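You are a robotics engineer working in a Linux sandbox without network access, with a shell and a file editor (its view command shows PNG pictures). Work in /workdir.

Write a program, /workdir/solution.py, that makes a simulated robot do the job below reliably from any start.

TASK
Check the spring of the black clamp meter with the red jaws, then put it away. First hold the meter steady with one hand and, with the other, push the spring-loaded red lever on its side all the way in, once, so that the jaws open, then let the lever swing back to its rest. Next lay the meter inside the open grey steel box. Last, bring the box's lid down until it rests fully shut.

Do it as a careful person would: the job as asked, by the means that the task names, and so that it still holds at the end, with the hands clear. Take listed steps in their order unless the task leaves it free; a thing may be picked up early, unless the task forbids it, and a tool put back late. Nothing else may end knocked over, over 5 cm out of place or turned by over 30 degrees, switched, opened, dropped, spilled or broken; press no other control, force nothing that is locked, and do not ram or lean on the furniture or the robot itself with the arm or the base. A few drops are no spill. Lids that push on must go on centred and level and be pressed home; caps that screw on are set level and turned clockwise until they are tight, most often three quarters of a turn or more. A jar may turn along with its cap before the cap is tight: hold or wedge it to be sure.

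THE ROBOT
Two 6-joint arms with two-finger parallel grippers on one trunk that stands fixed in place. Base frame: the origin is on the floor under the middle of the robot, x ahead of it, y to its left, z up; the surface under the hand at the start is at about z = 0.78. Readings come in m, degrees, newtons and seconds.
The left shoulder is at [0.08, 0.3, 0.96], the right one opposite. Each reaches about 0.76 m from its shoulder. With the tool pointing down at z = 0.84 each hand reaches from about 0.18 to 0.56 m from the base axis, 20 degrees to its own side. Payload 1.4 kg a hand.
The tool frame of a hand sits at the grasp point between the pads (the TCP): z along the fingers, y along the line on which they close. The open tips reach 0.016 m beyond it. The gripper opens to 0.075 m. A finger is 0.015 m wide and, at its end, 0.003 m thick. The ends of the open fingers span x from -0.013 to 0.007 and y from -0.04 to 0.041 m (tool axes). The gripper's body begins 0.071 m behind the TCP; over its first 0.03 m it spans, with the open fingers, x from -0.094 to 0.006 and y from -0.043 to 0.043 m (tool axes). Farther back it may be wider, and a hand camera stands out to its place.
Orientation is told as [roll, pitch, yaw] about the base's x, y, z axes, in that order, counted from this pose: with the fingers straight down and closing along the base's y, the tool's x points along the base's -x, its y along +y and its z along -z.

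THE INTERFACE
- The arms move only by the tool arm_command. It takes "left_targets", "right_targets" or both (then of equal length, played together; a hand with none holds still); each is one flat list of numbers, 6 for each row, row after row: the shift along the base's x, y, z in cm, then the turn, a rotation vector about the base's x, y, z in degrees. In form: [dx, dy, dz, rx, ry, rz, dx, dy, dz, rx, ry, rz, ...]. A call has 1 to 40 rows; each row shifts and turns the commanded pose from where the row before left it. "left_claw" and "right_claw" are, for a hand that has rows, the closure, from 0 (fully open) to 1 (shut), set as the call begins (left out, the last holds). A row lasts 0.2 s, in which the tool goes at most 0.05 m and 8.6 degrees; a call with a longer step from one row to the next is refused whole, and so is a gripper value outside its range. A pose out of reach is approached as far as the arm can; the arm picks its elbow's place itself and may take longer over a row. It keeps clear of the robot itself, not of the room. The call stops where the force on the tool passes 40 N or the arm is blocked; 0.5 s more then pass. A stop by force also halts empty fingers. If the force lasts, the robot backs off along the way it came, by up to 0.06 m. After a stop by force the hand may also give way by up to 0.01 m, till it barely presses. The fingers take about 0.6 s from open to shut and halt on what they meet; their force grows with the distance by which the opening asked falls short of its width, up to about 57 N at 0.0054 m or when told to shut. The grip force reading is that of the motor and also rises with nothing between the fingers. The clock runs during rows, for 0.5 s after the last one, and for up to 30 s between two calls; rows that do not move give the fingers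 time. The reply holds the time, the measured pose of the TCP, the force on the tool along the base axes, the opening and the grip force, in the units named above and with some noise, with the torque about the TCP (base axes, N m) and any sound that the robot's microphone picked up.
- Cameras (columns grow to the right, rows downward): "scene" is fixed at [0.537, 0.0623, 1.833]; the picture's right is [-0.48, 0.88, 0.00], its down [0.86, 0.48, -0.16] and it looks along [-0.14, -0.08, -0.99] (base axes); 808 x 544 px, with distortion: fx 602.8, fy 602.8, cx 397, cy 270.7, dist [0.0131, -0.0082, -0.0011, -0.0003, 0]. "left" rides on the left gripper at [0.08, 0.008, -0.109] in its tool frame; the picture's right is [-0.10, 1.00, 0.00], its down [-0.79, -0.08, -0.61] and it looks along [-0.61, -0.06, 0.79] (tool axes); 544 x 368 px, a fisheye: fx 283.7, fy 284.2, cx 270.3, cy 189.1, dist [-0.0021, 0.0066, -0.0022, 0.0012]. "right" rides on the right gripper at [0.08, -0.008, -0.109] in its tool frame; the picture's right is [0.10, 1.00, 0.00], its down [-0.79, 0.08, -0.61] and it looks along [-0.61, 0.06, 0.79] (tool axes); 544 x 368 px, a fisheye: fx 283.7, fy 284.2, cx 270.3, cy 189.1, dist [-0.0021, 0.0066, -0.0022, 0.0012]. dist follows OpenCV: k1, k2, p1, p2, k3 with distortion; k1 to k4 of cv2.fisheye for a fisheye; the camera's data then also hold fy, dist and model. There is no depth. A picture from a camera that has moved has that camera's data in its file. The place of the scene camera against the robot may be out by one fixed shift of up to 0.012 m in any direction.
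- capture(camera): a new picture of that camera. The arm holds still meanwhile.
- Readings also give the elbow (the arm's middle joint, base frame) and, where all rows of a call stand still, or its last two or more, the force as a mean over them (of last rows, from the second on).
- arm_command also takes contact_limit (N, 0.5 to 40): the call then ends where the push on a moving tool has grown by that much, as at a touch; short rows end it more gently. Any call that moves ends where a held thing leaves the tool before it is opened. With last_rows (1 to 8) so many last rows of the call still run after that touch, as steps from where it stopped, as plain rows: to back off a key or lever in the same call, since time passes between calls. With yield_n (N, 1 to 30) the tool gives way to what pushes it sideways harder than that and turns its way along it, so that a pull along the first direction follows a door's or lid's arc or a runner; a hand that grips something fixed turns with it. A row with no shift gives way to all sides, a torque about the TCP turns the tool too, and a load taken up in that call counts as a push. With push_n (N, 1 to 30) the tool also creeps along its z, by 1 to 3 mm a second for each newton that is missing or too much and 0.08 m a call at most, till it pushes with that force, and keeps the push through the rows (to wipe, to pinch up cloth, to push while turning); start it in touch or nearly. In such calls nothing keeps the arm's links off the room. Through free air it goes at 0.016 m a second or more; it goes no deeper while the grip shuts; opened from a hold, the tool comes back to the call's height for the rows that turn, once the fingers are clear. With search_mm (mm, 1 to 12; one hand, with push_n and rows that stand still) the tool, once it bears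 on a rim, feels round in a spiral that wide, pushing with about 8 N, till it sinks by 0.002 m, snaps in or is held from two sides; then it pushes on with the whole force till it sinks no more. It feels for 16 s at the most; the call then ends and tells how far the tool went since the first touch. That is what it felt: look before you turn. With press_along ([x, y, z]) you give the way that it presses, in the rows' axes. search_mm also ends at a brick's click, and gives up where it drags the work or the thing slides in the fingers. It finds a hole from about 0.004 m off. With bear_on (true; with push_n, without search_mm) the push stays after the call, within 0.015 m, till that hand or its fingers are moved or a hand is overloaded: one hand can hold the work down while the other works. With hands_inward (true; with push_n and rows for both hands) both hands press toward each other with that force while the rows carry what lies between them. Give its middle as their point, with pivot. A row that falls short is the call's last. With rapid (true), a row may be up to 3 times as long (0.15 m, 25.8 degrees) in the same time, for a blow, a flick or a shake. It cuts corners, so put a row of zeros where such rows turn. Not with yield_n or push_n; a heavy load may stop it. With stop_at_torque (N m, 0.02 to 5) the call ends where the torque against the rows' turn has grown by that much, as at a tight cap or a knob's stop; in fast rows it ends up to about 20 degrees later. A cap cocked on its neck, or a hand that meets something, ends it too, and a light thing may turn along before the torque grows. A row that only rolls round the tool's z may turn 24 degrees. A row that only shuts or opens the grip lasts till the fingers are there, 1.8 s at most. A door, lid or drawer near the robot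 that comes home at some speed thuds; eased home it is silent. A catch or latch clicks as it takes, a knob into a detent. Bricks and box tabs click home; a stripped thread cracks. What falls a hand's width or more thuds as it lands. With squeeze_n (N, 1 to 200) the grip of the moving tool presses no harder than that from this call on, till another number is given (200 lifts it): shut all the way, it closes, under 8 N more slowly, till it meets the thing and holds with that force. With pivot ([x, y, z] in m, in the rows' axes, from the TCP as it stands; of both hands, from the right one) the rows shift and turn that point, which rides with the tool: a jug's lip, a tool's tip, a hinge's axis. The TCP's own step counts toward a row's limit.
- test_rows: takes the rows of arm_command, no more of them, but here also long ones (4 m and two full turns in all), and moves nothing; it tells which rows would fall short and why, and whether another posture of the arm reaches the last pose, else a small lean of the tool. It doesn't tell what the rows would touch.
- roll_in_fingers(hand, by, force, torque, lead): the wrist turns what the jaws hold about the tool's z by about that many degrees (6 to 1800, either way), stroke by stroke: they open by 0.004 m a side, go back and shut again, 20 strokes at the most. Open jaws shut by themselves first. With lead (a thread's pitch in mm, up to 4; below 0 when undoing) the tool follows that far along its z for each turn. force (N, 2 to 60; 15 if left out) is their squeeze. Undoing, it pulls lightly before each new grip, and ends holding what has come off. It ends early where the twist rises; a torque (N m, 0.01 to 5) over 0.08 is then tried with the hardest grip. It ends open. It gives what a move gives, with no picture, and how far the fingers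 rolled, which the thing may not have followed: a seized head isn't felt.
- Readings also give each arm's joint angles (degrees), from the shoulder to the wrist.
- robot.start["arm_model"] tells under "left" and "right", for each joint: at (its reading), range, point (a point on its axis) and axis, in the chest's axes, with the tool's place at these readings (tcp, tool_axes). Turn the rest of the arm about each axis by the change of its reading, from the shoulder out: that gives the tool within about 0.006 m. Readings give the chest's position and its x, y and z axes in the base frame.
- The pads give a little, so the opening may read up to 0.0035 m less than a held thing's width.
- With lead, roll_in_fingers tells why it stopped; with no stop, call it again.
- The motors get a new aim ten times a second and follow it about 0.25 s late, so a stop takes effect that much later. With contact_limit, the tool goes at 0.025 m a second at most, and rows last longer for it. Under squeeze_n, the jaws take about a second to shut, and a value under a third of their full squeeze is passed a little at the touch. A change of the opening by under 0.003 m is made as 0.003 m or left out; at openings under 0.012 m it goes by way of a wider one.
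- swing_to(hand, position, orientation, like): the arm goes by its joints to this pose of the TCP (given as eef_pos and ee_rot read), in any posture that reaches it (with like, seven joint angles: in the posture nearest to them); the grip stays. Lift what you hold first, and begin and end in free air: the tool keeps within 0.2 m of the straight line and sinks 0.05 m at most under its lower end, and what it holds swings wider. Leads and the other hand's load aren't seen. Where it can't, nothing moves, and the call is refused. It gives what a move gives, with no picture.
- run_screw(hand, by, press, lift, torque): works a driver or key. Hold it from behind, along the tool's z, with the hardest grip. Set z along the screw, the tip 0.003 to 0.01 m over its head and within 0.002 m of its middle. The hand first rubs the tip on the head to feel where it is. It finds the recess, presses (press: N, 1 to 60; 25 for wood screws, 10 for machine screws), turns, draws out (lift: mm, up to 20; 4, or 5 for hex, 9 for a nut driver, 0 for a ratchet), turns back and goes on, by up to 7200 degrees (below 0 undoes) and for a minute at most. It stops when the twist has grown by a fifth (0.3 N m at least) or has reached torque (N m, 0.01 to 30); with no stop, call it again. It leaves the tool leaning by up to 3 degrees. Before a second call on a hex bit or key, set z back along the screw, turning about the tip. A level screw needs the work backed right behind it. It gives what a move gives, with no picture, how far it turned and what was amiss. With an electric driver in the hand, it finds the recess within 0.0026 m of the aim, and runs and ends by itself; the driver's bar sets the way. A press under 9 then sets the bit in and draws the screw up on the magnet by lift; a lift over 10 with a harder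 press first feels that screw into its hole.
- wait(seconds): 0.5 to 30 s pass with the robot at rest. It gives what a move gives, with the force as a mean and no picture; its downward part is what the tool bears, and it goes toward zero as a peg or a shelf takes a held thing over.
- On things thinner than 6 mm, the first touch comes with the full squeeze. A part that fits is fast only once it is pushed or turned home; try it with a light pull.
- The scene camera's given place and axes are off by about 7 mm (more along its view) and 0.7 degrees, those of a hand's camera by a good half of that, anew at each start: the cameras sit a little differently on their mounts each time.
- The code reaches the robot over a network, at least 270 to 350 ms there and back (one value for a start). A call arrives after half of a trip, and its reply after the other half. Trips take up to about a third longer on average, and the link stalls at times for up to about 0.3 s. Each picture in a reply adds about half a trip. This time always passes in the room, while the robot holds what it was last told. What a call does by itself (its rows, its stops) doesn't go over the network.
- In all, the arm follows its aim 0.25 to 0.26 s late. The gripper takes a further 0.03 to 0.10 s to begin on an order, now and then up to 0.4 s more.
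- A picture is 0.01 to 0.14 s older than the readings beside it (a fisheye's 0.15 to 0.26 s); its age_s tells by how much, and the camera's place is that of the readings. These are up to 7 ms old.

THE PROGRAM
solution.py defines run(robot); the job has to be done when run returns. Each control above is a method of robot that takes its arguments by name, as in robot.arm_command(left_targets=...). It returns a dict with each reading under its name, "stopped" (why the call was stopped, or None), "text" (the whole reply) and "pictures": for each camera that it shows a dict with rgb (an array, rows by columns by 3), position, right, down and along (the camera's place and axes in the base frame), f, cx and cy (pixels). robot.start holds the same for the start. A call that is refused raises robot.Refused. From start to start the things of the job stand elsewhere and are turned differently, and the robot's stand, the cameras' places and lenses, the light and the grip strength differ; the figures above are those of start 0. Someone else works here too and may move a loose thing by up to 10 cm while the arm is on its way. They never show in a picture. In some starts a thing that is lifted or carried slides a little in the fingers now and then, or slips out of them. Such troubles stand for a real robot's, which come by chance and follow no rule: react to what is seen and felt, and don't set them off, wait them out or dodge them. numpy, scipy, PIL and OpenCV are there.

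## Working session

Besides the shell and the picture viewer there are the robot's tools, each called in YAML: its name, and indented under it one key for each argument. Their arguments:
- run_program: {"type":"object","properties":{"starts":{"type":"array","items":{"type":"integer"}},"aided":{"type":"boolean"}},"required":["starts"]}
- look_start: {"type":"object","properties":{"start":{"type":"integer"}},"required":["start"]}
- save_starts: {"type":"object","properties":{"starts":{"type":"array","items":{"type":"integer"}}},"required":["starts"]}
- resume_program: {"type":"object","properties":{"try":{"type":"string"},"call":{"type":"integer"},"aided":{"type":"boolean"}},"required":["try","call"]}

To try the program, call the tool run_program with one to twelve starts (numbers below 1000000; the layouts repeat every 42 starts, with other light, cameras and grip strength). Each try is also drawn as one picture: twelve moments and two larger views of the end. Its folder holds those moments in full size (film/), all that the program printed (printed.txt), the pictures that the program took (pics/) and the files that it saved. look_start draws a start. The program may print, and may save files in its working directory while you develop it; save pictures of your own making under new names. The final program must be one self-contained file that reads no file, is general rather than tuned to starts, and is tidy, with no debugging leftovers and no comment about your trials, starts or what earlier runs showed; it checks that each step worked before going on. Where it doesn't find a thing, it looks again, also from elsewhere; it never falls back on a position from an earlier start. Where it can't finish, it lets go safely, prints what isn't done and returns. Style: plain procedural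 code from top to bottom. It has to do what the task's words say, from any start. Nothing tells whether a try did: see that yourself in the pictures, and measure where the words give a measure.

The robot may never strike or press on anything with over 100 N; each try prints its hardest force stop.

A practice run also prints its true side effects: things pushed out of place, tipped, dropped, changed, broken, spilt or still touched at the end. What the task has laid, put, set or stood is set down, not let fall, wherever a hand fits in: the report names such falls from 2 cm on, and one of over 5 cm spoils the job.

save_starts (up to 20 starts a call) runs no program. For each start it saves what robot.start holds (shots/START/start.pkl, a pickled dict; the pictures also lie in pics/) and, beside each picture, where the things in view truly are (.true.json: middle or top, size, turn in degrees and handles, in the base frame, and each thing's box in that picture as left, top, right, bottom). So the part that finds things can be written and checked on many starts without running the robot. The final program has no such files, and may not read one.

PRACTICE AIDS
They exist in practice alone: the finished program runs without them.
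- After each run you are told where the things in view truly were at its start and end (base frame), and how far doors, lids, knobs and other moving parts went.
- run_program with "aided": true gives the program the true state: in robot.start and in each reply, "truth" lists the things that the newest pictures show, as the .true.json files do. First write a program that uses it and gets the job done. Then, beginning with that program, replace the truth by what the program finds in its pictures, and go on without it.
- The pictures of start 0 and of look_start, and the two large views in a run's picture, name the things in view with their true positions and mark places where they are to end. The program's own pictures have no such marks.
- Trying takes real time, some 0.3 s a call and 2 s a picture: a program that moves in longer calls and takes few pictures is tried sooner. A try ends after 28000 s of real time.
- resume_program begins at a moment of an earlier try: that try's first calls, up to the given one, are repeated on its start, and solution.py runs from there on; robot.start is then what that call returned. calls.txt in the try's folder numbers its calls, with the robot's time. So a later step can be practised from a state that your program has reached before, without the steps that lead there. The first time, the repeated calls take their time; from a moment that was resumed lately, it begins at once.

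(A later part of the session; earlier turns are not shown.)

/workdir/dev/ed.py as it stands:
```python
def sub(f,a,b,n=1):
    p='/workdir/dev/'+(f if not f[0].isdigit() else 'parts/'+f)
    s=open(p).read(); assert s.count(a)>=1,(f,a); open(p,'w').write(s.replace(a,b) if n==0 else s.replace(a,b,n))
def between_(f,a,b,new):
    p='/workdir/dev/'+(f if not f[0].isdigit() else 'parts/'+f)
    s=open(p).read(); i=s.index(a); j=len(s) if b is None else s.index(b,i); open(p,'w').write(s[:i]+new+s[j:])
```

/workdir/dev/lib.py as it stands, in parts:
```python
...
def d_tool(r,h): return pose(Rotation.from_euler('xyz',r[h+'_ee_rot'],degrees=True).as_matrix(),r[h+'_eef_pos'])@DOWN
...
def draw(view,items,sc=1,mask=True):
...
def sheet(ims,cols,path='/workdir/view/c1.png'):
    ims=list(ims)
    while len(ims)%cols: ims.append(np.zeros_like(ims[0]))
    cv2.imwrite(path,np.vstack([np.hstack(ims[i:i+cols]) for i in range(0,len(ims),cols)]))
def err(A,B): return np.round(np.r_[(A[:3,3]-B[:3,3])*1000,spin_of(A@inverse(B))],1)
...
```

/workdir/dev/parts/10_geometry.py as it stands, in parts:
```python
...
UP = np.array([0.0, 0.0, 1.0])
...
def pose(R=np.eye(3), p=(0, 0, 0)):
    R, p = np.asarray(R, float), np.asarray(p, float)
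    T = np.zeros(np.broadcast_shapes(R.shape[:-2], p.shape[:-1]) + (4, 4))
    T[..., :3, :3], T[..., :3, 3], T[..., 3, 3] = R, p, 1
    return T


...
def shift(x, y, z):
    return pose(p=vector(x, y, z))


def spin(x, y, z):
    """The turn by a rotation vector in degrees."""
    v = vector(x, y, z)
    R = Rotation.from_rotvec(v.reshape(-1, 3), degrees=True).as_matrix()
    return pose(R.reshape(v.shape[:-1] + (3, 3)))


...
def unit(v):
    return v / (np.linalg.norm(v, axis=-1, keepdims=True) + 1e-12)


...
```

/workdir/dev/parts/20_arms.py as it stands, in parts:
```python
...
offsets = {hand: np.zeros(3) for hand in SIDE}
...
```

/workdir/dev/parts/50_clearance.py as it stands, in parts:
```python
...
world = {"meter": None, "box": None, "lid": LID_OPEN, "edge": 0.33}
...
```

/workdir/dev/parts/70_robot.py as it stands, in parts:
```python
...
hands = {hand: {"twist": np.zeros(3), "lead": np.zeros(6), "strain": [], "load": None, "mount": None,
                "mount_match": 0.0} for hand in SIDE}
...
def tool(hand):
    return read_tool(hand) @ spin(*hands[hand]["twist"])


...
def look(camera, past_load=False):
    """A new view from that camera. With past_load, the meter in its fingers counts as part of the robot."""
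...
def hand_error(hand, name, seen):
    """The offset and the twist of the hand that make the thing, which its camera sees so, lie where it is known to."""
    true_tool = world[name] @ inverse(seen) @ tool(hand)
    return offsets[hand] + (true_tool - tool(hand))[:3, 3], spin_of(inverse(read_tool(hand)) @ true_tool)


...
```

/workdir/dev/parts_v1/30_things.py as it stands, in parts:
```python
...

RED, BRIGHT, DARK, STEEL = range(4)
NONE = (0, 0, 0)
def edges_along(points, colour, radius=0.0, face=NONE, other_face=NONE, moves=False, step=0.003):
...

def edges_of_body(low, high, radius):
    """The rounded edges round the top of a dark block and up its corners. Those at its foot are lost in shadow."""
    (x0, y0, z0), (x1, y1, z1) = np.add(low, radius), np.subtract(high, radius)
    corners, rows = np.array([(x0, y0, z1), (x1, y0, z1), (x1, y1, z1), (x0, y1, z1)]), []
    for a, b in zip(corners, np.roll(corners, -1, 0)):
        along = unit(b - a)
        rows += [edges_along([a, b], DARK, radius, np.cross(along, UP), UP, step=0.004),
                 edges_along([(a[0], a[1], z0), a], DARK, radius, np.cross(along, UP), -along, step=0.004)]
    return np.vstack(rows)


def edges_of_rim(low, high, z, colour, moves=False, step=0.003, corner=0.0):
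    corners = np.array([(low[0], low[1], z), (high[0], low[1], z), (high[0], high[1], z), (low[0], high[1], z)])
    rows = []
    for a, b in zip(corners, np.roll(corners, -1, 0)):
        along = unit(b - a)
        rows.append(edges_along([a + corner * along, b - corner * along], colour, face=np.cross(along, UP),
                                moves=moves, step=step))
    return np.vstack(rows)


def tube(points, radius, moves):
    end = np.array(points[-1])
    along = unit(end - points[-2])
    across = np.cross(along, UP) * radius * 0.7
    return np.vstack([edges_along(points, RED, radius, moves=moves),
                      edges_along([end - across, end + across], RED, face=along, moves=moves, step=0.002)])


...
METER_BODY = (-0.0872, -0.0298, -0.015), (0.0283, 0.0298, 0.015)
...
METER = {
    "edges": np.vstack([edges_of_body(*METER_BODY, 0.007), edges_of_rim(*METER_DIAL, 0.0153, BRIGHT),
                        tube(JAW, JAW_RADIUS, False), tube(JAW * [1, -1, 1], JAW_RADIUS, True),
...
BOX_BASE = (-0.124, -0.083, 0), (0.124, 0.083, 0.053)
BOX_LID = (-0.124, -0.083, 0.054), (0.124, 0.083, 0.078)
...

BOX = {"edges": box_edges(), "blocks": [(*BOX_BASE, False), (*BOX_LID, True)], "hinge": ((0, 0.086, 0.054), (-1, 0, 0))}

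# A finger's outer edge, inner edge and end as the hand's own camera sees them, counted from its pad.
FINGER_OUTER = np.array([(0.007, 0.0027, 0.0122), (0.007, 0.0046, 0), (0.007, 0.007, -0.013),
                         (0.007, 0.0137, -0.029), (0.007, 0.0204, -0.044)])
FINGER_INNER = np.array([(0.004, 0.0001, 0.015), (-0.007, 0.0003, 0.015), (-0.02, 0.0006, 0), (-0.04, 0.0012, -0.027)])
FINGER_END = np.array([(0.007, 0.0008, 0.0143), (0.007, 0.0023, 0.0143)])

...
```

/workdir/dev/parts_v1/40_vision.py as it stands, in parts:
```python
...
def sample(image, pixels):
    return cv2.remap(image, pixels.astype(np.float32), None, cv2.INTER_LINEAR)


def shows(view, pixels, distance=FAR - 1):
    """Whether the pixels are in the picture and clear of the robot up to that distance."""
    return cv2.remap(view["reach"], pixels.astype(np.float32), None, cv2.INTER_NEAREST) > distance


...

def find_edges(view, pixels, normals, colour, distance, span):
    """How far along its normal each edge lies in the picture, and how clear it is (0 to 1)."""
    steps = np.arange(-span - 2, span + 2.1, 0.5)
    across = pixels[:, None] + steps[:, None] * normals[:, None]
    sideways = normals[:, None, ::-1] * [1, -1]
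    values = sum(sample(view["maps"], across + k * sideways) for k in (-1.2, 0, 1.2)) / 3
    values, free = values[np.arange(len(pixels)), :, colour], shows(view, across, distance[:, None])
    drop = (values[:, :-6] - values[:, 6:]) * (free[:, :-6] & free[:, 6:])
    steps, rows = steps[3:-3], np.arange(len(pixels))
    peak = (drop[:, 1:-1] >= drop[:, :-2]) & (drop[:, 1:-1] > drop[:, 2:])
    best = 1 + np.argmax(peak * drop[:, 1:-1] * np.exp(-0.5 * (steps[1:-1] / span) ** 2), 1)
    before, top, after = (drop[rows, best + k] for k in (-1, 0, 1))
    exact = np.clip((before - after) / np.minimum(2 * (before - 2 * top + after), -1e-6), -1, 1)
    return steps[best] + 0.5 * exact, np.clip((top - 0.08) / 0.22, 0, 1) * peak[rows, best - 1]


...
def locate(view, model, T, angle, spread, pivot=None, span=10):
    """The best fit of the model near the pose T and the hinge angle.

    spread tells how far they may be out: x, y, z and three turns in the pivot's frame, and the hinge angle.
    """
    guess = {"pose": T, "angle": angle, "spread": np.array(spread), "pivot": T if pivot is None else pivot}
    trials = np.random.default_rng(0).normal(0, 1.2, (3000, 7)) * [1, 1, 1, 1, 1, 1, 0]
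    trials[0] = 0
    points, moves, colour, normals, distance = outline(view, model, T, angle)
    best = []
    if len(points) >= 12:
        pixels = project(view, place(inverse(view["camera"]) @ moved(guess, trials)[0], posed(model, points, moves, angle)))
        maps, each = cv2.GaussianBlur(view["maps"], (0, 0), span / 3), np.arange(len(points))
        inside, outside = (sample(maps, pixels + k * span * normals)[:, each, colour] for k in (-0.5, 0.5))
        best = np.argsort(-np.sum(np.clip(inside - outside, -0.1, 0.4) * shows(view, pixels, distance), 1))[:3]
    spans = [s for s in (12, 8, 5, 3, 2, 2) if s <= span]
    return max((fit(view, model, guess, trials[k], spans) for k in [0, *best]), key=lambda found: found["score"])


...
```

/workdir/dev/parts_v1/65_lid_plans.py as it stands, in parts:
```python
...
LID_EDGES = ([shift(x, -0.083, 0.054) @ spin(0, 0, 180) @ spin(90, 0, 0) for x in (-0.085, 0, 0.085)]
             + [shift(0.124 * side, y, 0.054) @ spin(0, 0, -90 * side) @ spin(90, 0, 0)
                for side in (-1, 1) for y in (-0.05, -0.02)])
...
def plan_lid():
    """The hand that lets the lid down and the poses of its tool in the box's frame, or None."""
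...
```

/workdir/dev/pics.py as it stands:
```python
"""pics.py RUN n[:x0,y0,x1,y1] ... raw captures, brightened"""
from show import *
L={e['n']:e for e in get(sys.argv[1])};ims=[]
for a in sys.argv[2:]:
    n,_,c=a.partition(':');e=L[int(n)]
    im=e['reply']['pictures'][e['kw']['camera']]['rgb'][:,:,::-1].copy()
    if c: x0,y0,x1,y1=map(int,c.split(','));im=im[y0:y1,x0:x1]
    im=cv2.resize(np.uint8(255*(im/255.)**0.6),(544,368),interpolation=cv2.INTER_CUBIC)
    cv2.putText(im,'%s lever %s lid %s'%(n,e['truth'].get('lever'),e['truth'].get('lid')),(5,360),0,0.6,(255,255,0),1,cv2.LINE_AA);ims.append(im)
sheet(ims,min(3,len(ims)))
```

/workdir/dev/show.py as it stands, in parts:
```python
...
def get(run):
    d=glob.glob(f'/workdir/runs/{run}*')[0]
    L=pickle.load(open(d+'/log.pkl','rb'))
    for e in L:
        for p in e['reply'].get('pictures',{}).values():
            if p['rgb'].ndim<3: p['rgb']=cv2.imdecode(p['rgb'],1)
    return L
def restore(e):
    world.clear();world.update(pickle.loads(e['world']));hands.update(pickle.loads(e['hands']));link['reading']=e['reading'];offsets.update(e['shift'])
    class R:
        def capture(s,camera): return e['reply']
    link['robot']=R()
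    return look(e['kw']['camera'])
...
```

run_program:
  starts: [10,0,3]
  aided: true

```text
start 10: the program ran to its end; ended at 68 s after 33 calls; force stops 0; side effects: none; picture: runs/016_start10/film.png
truly, at the start (base frame, m): clamp meter middle [0.436, -0.093, 0.795], turned 135.0 degrees; clamp meter jaw lever middle [0.422, -0.042, 0.795], turned to -0.0 degrees (shut 0.0, open 24.0); cash box top [0.394, 0.249, 0.784], turned -91.0 degrees; cash box lid middle [0.524, 0.247, 0.914], turned to 105.0 degrees (shut 0.0, open 105.0); cash box middle [0.394, 0.249, 0.806], turned -91.0 degrees; bit case latch middle [0.642, -0.411, 0.825], turned to -0.0 degrees (shut 0.0, open 100.0); inner red case latch middle [0.691, 0.426, 0.864], turned to 0.0 degrees (shut 0.0, open 110.0); bit case lid middle [0.764, -0.397, 0.835], turned to -0.0 degrees (shut 0.0, open 100.0); wooden bit case middle [0.76, -0.398, 0.804], turned -83.0 degrees; grinding point middle [0.813, -0.28, 0.813], turned -84.0 degrees; grinding point middle [0.815, -0.298, 0.813], turned -83.0 degrees; grinding point middle [0.818, -0.316, 0.813], turned -83.0 degrees; grinding point middle [0.82, -0.334, 0.813], turned -83.0 degrees; grinding point middle [0.826, -0.389, 0.813], turned -83.0 degrees; grinding point middle [0.828, -0.407, 0.813], turned -83.0 degrees
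truly, at the end (base frame, m): clamp meter middle [0.436, -0.093, 0.795], turned 135.0 degrees; clamp meter jaw lever middle [0.422, -0.042, 0.795], turned to -0.0 degrees (shut 0.0, open 24.0); cash box top [0.394, 0.249, 0.784], turned -91.0 degrees; cash box lid middle [0.392, 0.249, 0.856], turned to -0.0 degrees (shut 0.0, open 105.0); cash box middle [0.394, 0.249, 0.806], turned -91.0 degrees; bit case latch middle [0.642, -0.411, 0.825], turned to -0.0 degrees (shut 0.0, open 100.0)
truly, parts that move: clamp meter jaw lever turns from 0 (shut) to 24 (open) degrees: -0 at the start, -0 to -0 on the way, -0 at the end; cash box lid turns from 0 (shut) to 105 (open) degrees: 105 at the start, -0 to 105 on the way, -0 at the end; bit case latch turns from 0 (shut) to 100 (open) degrees: -0 at the start, -0 to -0 on the way, -0 at the end; inner red case latch turns from 0 (shut) to 110 (open) degrees: 0 at the start, 0 to 0 on the way, 0 at the end; bit case lid turns from 0 (shut) to 100 (open) degrees: -0 at the start, -0 to -0 on the way, -0 at the end; carton end flap turns from -70 (shut) to 40 (open) degrees: -0.1 at the start, -0.1 to -0.1 on the way, -0.1 at the end; carton bottom flap turns from -100 (shut) to 30 (open) degrees: 0.1 at the start, 0.1 to 0.1 on the way, 0.1 at the end; carton top flap turns from -60 (shut) to 65 (open) degrees: 0 at the start, 0 to 0 on the way, 0 at the end

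start 0: the program crashed; ended at 15 s after 5 calls; force stops 0; side effects: none; picture: runs/016_start0/film.png
truly, at the start (base frame, m): clamp meter middle [0.496, -0.248, 0.795], turned 83.0 degrees; clamp meter jaw lever middle [0.527, -0.206, 0.795], turned to -0.0 degrees (shut 0.0, open 24.0); cash box top [0.568, 0.152, 0.784], turned 89.0 degrees; cash box lid middle [0.438, 0.155, 0.914], turned to 105.0 degrees (shut 0.0, open 105.0); cash box middle [0.568, 0.152, 0.806], turned 89.0 degrees; bit case latch middle [0.692, -0.411, 0.825], turned to -0.0 degrees (shut 0.0, open 100.0); bit case lid middle [0.814, -0.397, 0.835], turned to -0.0 degrees (shut 0.0, open 100.0); wooden bit case middle [0.81, -0.398, 0.804], turned -83.0 degrees
truly, at the end (base frame, m): clamp meter middle [0.496, -0.248, 0.795], turned 83.0 degrees; clamp meter jaw lever middle [0.527, -0.206, 0.795], turned to -0.0 degrees (shut 0.0, open 24.0); cash box top [0.568, 0.152, 0.784], turned 89.0 degrees; cash box lid middle [0.438, 0.155, 0.914], turned to 105.0 degrees (shut 0.0, open 105.0)
truly, parts that move: clamp meter jaw lever turns from 0 (shut) to 24 (open) degrees: -0 at the start, -0 to -0 on the way, -0 at the end; cash box lid turns from 0 (shut) to 105 (open) degrees: 105 at the start, 105 to 105 on the way, 105 at the end; bit case latch turns from 0 (shut) to 100 (open) degrees: -0 at the start, -0 to -0 on the way, -0 at the end; bit case lid turns from 0 (shut) to 100 (open) degrees: -0 at the start, -0 to -0 on the way, -0 at the end
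Traceback (most recent call last):
  File "solution.py", line 1435, in run
    try: _run(Spy(robot))
         ~~~~^^^^^^^^^^^^
  File "solution.py", line 1344, in run
    say('vantage',joints_for(hand,V),'entry',joints_for(hand,entry))
                  ~~~~~~~~~~^^^^^^^^
  File "solution.py", line 117, in joints_for
    s, x, z = SIDE[hand], T[..., :3, 0], T[..., :3, 2]
                          ~^^^^^^^^^^^^
TypeError: 'NoneType' object is not subscriptable

start 3: the program ran to its end; ended at 62 s after 30 calls; force stops 0; side effects: none; picture: runs/016_start3/film.png
truly, at the start (base frame, m): clamp meter middle [0.543, -0.211, 0.795], turned -119.0 degrees; clamp meter jaw lever middle [0.498, -0.238, 0.795], turned to -0.0 degrees (shut 0.0, open 24.0); cash box top [0.533, 0.058, 0.784], turned -50.0 degrees; cash box lid middle [0.632, 0.142, 0.914], turned to 105.0 degrees (shut 0.0, open 105.0); cash box middle [0.533, 0.058, 0.806], turned -50.0 degrees; bit case latch middle [0.742, -0.411, 0.825], turned to -0.0 degrees (shut 0.0, open 100.0); inner red case latch middle [0.791, 0.426, 0.864], turned to 0.0 degrees (shut 0.0, open 110.0)
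truly, at the end (base frame, m): clamp meter middle [0.543, -0.211, 0.795], turned -119.0 degrees; clamp meter jaw lever middle [0.498, -0.238, 0.795], turned to -0.0 degrees (shut 0.0, open 24.0); cash box lid middle [0.531, 0.056, 0.856], turned to -0.0 degrees (shut 0.0, open 105.0)
truly, parts that move: clamp meter jaw lever turns from 0 (shut) to 24 (open) degrees: -0 at the start, -0 to -0 on the way, -0 at the end; cash box lid turns from 0 (shut) to 105 (open) degrees: 105 at the start, -0 to 105 on the way, -0 at the end; bit case latch turns from 0 (shut) to 100 (open) degrees: -0 at the start, -0 to -0 on the way, -0 at the end; inner red case latch turns from 0 (shut) to 110 (open) degrees: 0 at the start, 0 to 0 on the way, 0 at the end
```

```bash
cd /workdir; for s in 10 3; do awk '/^== lid/,0' runs/016_start$s/trace.txt | sed 's/M (.*) 0 B/B/; s/lever -0.0//; s/gap 7...//' | cut -c1-130; done; cd dev; python pics.py 016_start10 8 11 13 15 17 19 21 23 25
```

```text
== lid ('right', array([105.6, -34. , 114.7]), (np.float64(11.306488988706207), 12))
vantage [42.4 28.1 84.5 33.7 44.6 39. ] entry [ 25.   41.8  74.2   6.3  28.8 -22.8]
6 t21 r 28  [309.9 107.9 994. ] F [-1.9 -3.   1.2]  
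7 cap right  lid 105.0 B (394 249 780 y-91) 0
  adopt right offset [-8.6 -2.2 -1.7] twist [-0.  1.  1.] mount 1.00
  fit 7 box 0.71/154 a105.0 mv25 n1
8 t26 r 17  [518.7  67.9 982.5] F [-6.1 -1.9  0.6]  
9 cap right  lid 105.0 B (394 249 780 y-91) 0
10 t28 r 3  [521.4  77.6 974. ] F [-5.3 -3.3 -0.2]  
11 t29 r 1  [521.3  80.3 972.5] F [9.5 3.3 0.4]  
12 t30 r 2  [522.   80.  975.3] F [-4.2 -1.2 -3.3]  
13 cap right  lid 105.0 B (394 249 780 y-91) 0
14 t35 r 8  [519.3 136.  966. ] F [-6.3 -3.5 -0.4]  
15 cap right  lid 105.0 B (394 249 780 y-91) 0
16 t37 r 7  [487.8 155.7 967.7] F [10.   5.   0.4]  
17 cap right  lid 95.3 B (394 249 780 y-91) 0
18 t40 r 7  [423.6 162.3 953. ] F [ 4.   2.7 -0.9]  
19 cap right  lid 52.2 B (394 249 780 y-91) 0
20 t43 r 7  [389.6 147.4 937.3] F [ 2.9  3.9 -1.8]  
21 cap right  lid 33.1 B (394 249 780 y-91) 0
22 t45 r 6  [362.8 147.1 912.2] F [ 0.4  0.5 -0.2]  
23 cap right  lid 16.9 B (394 249 780 y-91) 0
24 t48 r 4  [351.8 147.5 890.5] F [ 1.4 -0.9  1.7]  
25 cap right  lid 6.5 B (394 249 780 y-91) 0
26 t49 r 2  [351.5 147.7 892.4] F [-0.5  0.3  0.7]  
27 cap right  lid 7.0 B (394 249 780 y-91) 0
28 t54 r 15  [351.8 108.8 920.8] F [ 2.2  3.  -2.2]  heard: click
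29 cap right  lid -0.0 B (394 249 780 y-91) 0
30 t57 r 9  [ 350.9   63.1 1012.3] F [-0.4  0.8 -2.6]  
31 t66 r 40  [ 238.9 -553.3  947.6] F [-2.6  2.3 -0.6]  
32 t67 r 1  [ 238.3 -553.4  946.9] F [-2.8  2.2 -1.7]  
33 cap scene  lid -0.0 B (394 249 780 y-91) 0
== lid ('left', array([-97.4, -41.2, 110.9]), (np.float64(11.39171347429162), 12))
vantage [ 18.5  21.5  71.9  65.3  91.7 -34.4] entry [-16.6  28.3  92.3  23.4  17.  -46.8]
5 t18 l 24  [ 464.7  196.9 1012.5] F [-6.2  3.3 -2.8]  
6 cap left  lid 105.0 B (533 58 780 y-50) 0
  adopt left offset [ 3.2 -4.2  2.8] twist [-0.9 -1.5  0.9] mount 0.98
  fit 6 box 0.74/186 a105.0 mv56 n1
7 t23 l 18  [534.3 289.5 976.4] F [0.6 1.7 3.5]  
8 cap left  lid 105.0 B (533 58 780 y-50) 0
9 t25 l 3  [538.7 276.5 970.4] F [-2.7 -1.1  0.3]  
10 cap left  lid 105.0 B (533 58 780 y-50) 0
11 t29 l 8  [564.6 225.2 956.4] F [-6.3 -1.3  0.7]  
12 cap left  lid 105.0 B (533 58 780 y-50) 0
13 t32 l 7  [541.9 197.3 962.6] F [5.5 3.1 0.1]  
14 cap left  lid 93.8 B (533 58 780 y-50) 0
15 t35 l 7  [499.6 157.1 959.2] F [ 3.9 -0.5  0. ]  
16 cap left  lid 56.8 B (533 58 780 y-50) 0
17 t38 l 8  [466.  130.7 936.2] F [0.4 0.1 0.1]  
18 cap left  lid 36.4 B (533 58 780 y-50) 0
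19 t40 l 6  [442.  114.1 902.5] F [ 2.3  1.4 -3. ]  
20 cap left  lid 18.0 B (533 58 780 y-50) 0
21 t42 l 4  [434.3 107.8 881.6] F [-2.7  0.9 -2.3]  
22 cap left  lid 8.9 B (533 58 780 y-50) 0
23 t44 l 2  [434.5 107.7 881.5] F [ 0.3  1.8 -6.2]  
24 t46 l 2  [435.1 107.  884. ] F [-1.1  2.5 -2.3]  
25 cap left  lid 9.6 B (533 58 780 y-50) 0
26 t50 l 14  [419.8 138.1 914.7] F [ 2.3 -1.  -0.5]  heard: click
27 cap left  lid -0.0 B (533 58 780 y-50) 0
28 t53 l 9  [ 404.8  153.8 1014.3] F [ 0.1 -3.  -4.1]  
29 t62 l 37  [238.4 553.8 946.1] F [-1.5 -3.2 -2.7]  
30 cap scene  lid -0.0 B (533 58 780 y-50) 0Traceback (most recent call last):
  File "/workdir/dev/pics.py", line 6, in <module>
    im=e['reply']['pictures'][e['kw']['camera']]['rgb'][:,:,::-1].copy()
                              ~~~~~~~^^^^^^^^^^
KeyError: 'camera'
```

```bash
cd /workdir/dev; python pics.py 016_start10 9 13 15 17 19 21 23 27 29; cp ../view/c1.png ../view/c2.png; python - <<'E'
from show import *
L=get('016_start10');e=L[8];restore(e)
h,w,c,a=plan_lid()
print(np.round(w[-3:,:3,3]*1000),w[-2][:3,:3])
for E in LID_EDGES: print(E[:3,2].round(2),E[:3,3])
E
grep -n "exits" parts/65*; python pics.py 016_start3 8 10 12 14 16 18 20 25 27
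```

```text
[[106. -23. 133.]
 [106. -34. 115.]
 [156. -34. 115.]] [[ 0.2532  0.2079 -0.9448]
 [ 0.956  -0.2034  0.2114]
 [-0.1482 -0.9568 -0.2503]]
[0. 1. 0.] [-0.085 -0.083  0.054]
[0. 1. 0.] [ 0.    -0.083  0.054]
[0. 1. 0.] [ 0.085 -0.083  0.054]
[ 1. -0.  0.] [-0.124 -0.05   0.054]
[ 1. -0.  0.] [-0.124 -0.02   0.054]
[-1. -0.  0.] [ 0.124 -0.05   0.054]
[-1. -0.  0.] [ 0.124 -0.02   0.054]
59:            exits = shift(*-LID_EXIT * (lid @ edge)[:3, 2]) @ T[go]
60:            ends = total + reach_cost(hand, exits, hand_balls(OPEN), room, 0.005, 0.015) + 0.8 * angle
63:                way = [exits[k]]
```

View /workdir/view/c2.png

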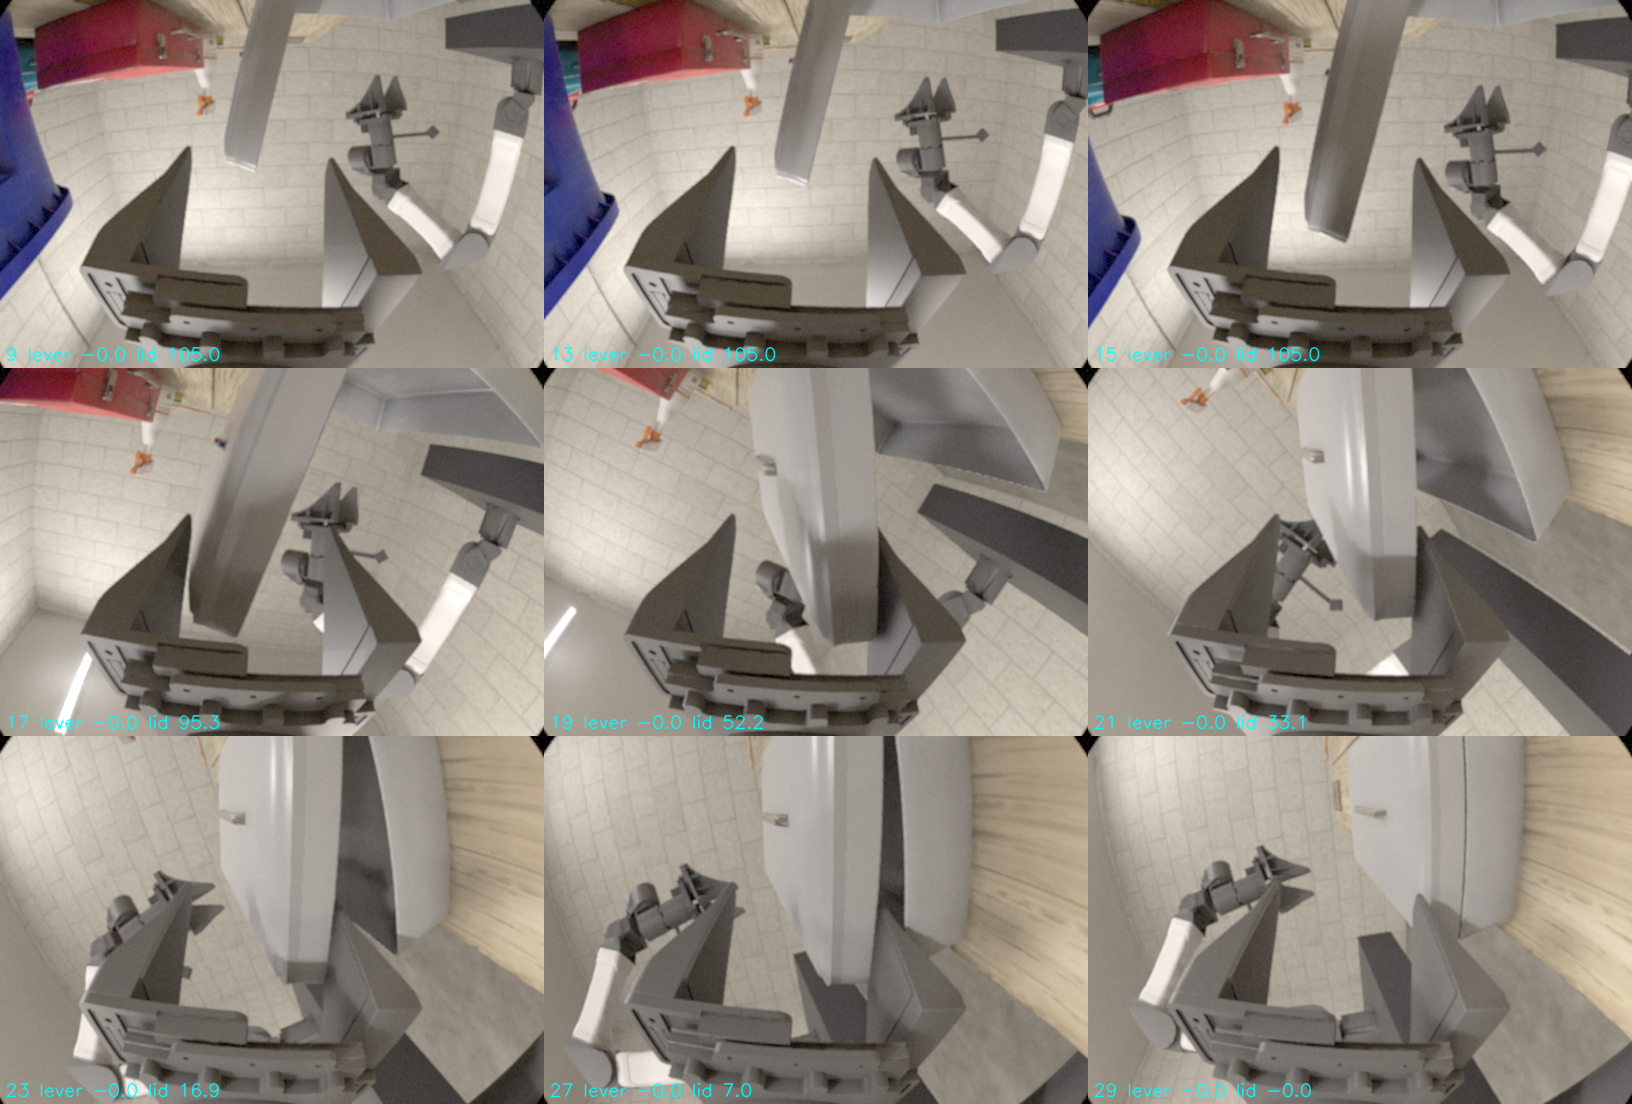

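```bash
cd /workdir/dev; python - <<'E'
from show import *
L=get('016_start10');aim={}
for e in L:
    if e['name']!='arm_command': continue
    r=e['reply'];h='right'
    aim.setdefault(h,d_tool(e['reading'],h))
    R=np.reshape(e['kw'].get(h+'_targets',[]),(-1,6))
    for k,row in enumerate(R):
        aim[h]=pose((spin(*row[3:])@aim[h])[:3,:3],aim[h][:3,3]+row[:3]/100)
    if e['n']>12 and e['n']<31: print(e['n'],R.sum(0).round(1),'aim-read',err(aim[h],d_tool(r,h)),r['right_joint angles'])
E
```

```text
14 [-0.1  5.9 -2.5 -0.7  0.9 -0.2] aim-read [ 1.4  4.3 -2.7 -0.1 -0.   0. ] [31.7, 52.1, 0.0, 61.4, 1.7, 34.3, -16.2]
16 [ -4.3   2.1   0.7   0.3 -17.6  12.1] aim-read [-9.7  5.3  3.   0.2  0.3  1.6] [35.4, 48.7, 0.0, 64.6, 7.1, 33.3, -39.5]
18 [ -5.3   0.3  -0.6  -0.7 -17.8   1.4] aim-read [ 1.6  1.5 11.4  0.8 -1.5  0.1] [42.0, 35.8, 0.0, 89.9, -6.4, 42.1, -52.5]
20 [ -3.1  -1.4  -0.7   0.7 -21.8  -1.4] aim-read [ 4.9  2.4 19.7  2.1 -2.9 -0.4] [46.6, 27.6, 0.0, 111.2, -24.1, 52.9, -67.1]
22 [ -2.9   0.1  -3.3   0.  -19.8  -0.6] aim-read [ 3.   3.9 12.1  1.9 -2.5 -0.4] [52.1, 29.5, 0.0, 124.4, -45.3, 63.5, -81.1]
24 [-1.2  0.2 -1.6  0.4 -9.3 -0.5] aim-read [ 1.6  5.9 18.2  2.9 -2.9  0.3] [55.0, 34.4, 0.0, 128.3, -56.1, 69.2, -87.9]
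26 [-0.2  0.4  1.3  1.9 -0.4  0.7] aim-read [-0.1  9.4 29.4  4.4 -3.   1. ] [55.0, 34.4, 0.0, 128.4, -56.8, 69.3, -87.9]
28 [-0.  -4.9  0.6  0.8 -0.4  0.1] aim-read [-0.4 -0.9  7.4  0.8 -0.7  0.3] [50.8, 28.5, 0.0, 137.6, -64.9, 64.3, -88.7]
30 [ 0.1 -4.3  9.2  0.2 -0.2 -0. ] aim-read [ 1.5  1.4  8.   0.4 -0.7 -0. ] [45.2, 3.7, 0.0, 140.7, -43.3, 58.5, -89.7]
```

View /workdir/view/c1.png

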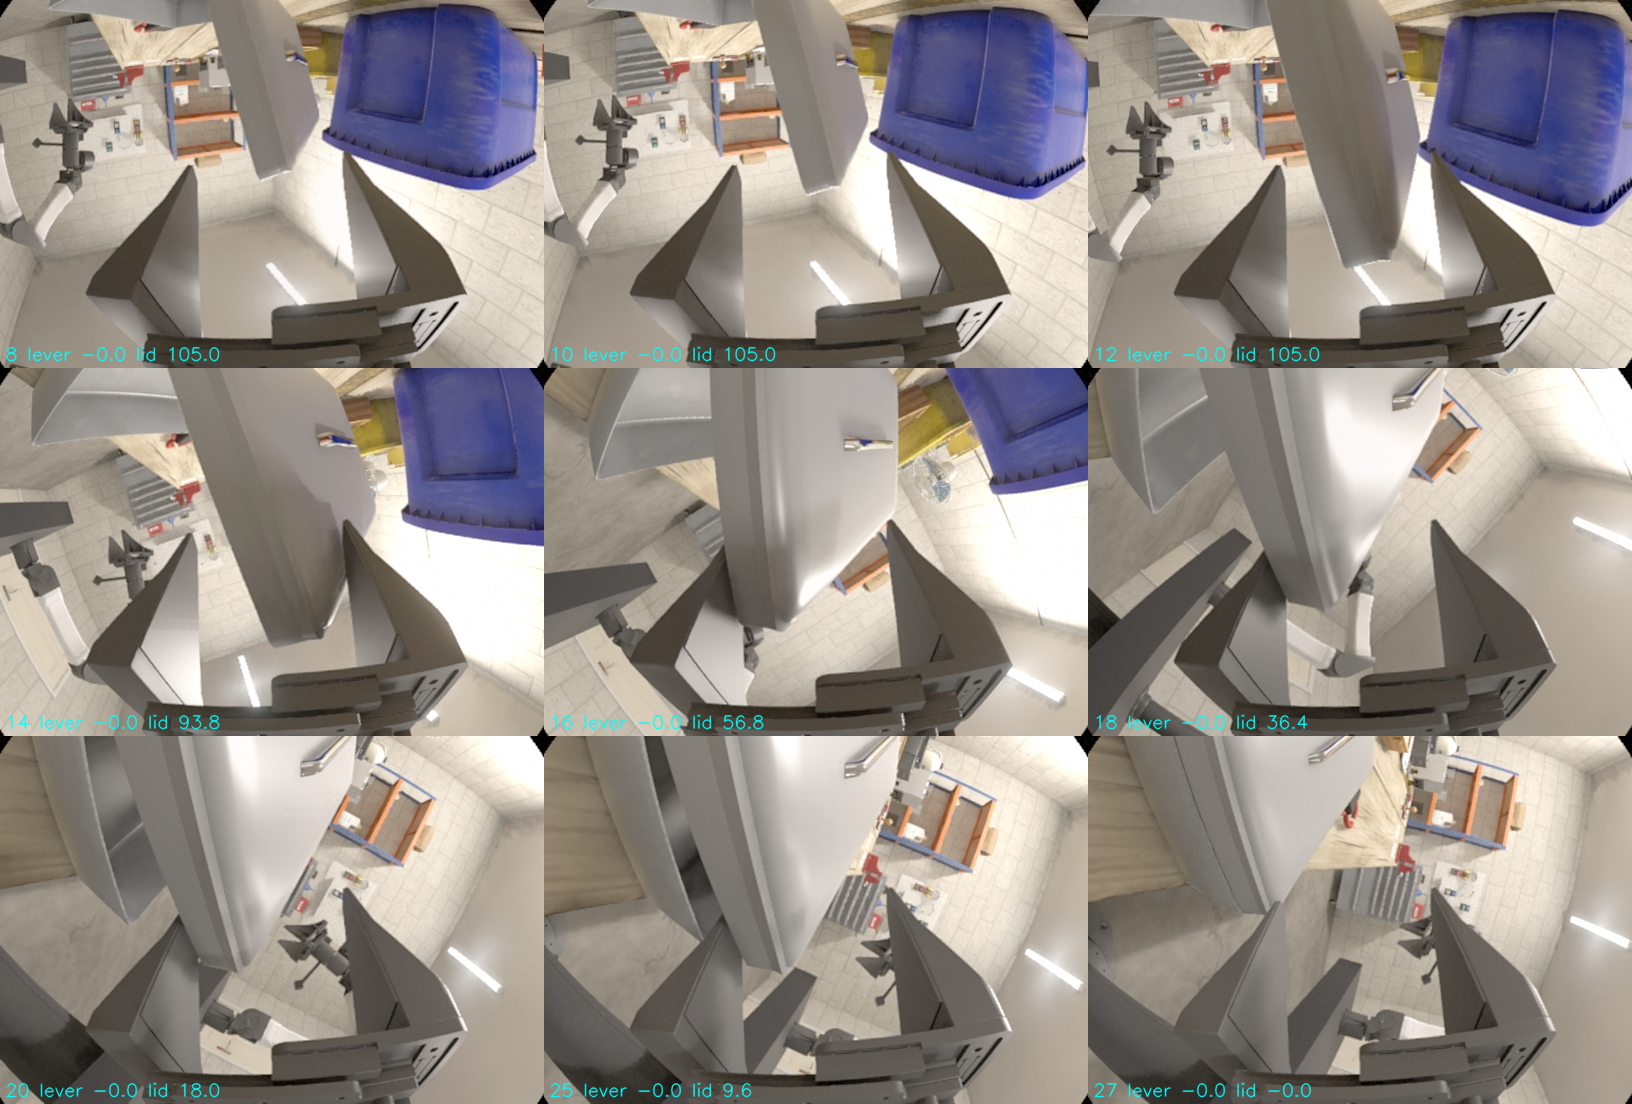

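```bash
cd /workdir/dev; python - <<'E'
from ed import *
sub('30_things.py','RED, BRIGHT, DARK, STEEL = range(4)','RED, BRIGHT, DARK, STEEL, ANY = range(5)')
between_('30_things.py','def edges_of_body','def edges_of_rim','''def edges_of_body(low, high, radius, colour, moves=False, step=0.004):
    """The rounded edges round the top of a block and up its corners. Those at its foot are lost in shadow."""
    (x0, y0, z0), (x1, y1, z1) = np.add(low, radius), np.subtract(high, radius)
    corners, rows = np.array([(x0, y0, z1), (x1, y0, z1), (x1, y1, z1), (x0, y1, z1)]), []
    for a, b in zip(corners, np.roll(corners, -1, 0)):
        along = unit(b - a)
        rows += [edges_along([a, b], colour, radius, np.cross(along, UP), UP, moves, step),
                 edges_along([(a[0], a[1], z0), a], colour, radius, np.cross(along, UP), -along, moves, step)]
    return np.vstack(rows)


''')
between_('30_things.py','def edges_of_rim','def tube','''def edges_of_rim(low, high, z, colour, other_face=NONE, moves=False, step=0.003, corner=0.0):
    corners = np.array([(low[0], low[1], z), (high[0], low[1], z), (high[0], high[1], z), (low[0], high[1], z)])
    rows = []
    for a, b in zip(corners, np.roll(corners, -1, 0)):
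        along = unit(b - a)
        rows.append(edges_along([a + corner * along, b - corner * along], colour, 0, np.cross(along, UP), other_face,
                                moves, step))
    return np.vstack(rows)


''')
sub('30_things.py','edges_of_body(*METER_BODY, 0.007)','edges_of_body(*METER_BODY, 0.007, DARK)')
sub('30_things.py','''"hinge": ((0, 0.086, 0.054), (-1, 0, 0))}
''','''"hinge": ((0, 0.086, 0.054), (-1, 0, 0))}
# From a hand the box also shows against the room, where it may be the lighter or the darker.
BOX_CLOSE = dict(BOX, edges=np.vstack([
    edges_of_rim(*BOX_BASE, BOX_BASE[1][2], ANY, step=0.005, corner=0.005),
    edges_of_rim(*BOX_LID, BOX_LID[0][2], ANY, -UP, True, 0.005, 0.005),
    edges_of_body(np.subtract(BOX_LID[0], (0, 0, 0.006)), BOX_LID[1], 0.006, ANY, True, 0.005)]))
''')
sub('40_vision.py','def find_edges(','''def contrast(step):
    """The step in each colour map from inside an edge to outside it, and the same for an edge of any colour."""
    return np.concatenate([step, np.maximum(step[..., [STEEL]], 1.3 * abs(step[..., [BRIGHT]]))], -1)


def find_edges(''')
sub('40_vision.py','''    values, free = values[np.arange(len(pixels)), :, colour], shows(view, across, distance[:, None])
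    drop = (values[:, :-6] - values[:, 6:]) * (free[:, :-6] & free[:, 6:])
    steps, rows = steps[3:-3], np.arange(len(pixels))
''','''    free, steps, rows = shows(view, across, distance[:, None]), steps[3:-3], np.arange(len(pixels))
    drop = contrast(values[:, :-6] - values[:, 6:])[rows, :, colour] * (free[:, :-6] & free[:, 6:])
''')
sub('40_vision.py','''        inside, outside = (sample(maps, pixels + k * span * normals)[:, each, colour] for k in (-0.5, 0.5))
        best = np.argsort(-np.sum(np.clip(inside - outside, -0.1, 0.4) * shows(view, pixels, distance), 1))[:3]''','''        step = contrast(sample(maps, pixels - span / 2 * normals) - sample(maps, pixels + span / 2 * normals))
        best = np.argsort(-np.sum(np.clip(step[:, each, colour], -0.1, 0.4) * shows(view, pixels, distance), 1))[:3]''')
E
cat > t24.py <<'E'
from show import *
ims=[]
for run,ns in (('016_start10',(7,9,13)),('016_start3',(6,8,10)),('014',(106,109,119))):
    L={e['n']:e for e in get(run)}
    for n in ns:
        e=L[n];restore(e);h=e['kw']['camera'];v=look(h,True)
        f=locate(v,BOX_CLOSE,world['box'],105,(0.008,0.008,0.006,3,3,4,0.1),shift(*tool(h)[:3,3]),span=12)
        o,t=hand_error(h,'box',f['pose'])
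        print(run,n,'%.2f/%d'%(f['match'],f['points']),'offset',(1000*offsets[h]).round(1),(1000*o).round(1),'twist',hands[h]['twist'].round(1),t.round(1))
        v['rgb']=np.uint8(255*(v['rgb']/255.)**.7)
        ims.append(draw(v,[(BOX_CLOSE,world['box'],105,(0,0,255)),(BOX_CLOSE,f['pose'],105,(0,255,0))],1,False))
sheet(ims,3)
E
python t24.py
```

```text
016_start10 7 0.84/208 offset [0. 0. 0.] [-8.1 -2.  -2.4] twist [0. 0. 0.] [-0.2  1.1  1.1]
016_start10 9 0.68/183 offset [-8.6 -2.2 -1.7] [-14.2  -0.   -4.1] twist [-0.  1.  1.] [-5.6  0.4  0.1]
016_start10 13 0.73/187 offset [-8.6 -2.2 -1.7] [-14.8   0.9  -4. ] twist [-0.  1.  1.] [-3.7 -0.1  0.3]
016_start3 6 0.95/269 offset [0. 0. 0.] [ 2.5 -5.3  1.2] twist [0. 0. 0.] [-0.9 -1.2  0.2]
016_start3 8 0.77/185 offset [ 3.2 -4.2  2.8] [ 0.4 -4.1  2.4] twist [-0.9 -1.5  0.9] [-0.6  0.5  1.8]
016_start3 10 0.79/183 offset [ 3.2 -4.2  2.8] [ 0.2 -3.7  2.7] twist [-0.9 -1.5  0.9] [-0.5  0.3  1.8]
014 106 0.78/106 offset [-13.5  21.4  -8.1] [-21.6  24.1  -3.5] twist [-3.8 -0.9  2.4] [-0.2  1.4  1. ]
014 109 0.82/102 offset [-24.9  18.3  -1.7] [-20.2  22.7  -1.5] twist [-2.5  0.5  1.6] [0.3 1.6 0.8]
014 119 0.94/94 offset [-15.6   1.    2.2] [-8.   4.4  2.1] twist [-0.9  0.6  2.1] [-6.3  0.8  1.5]
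```

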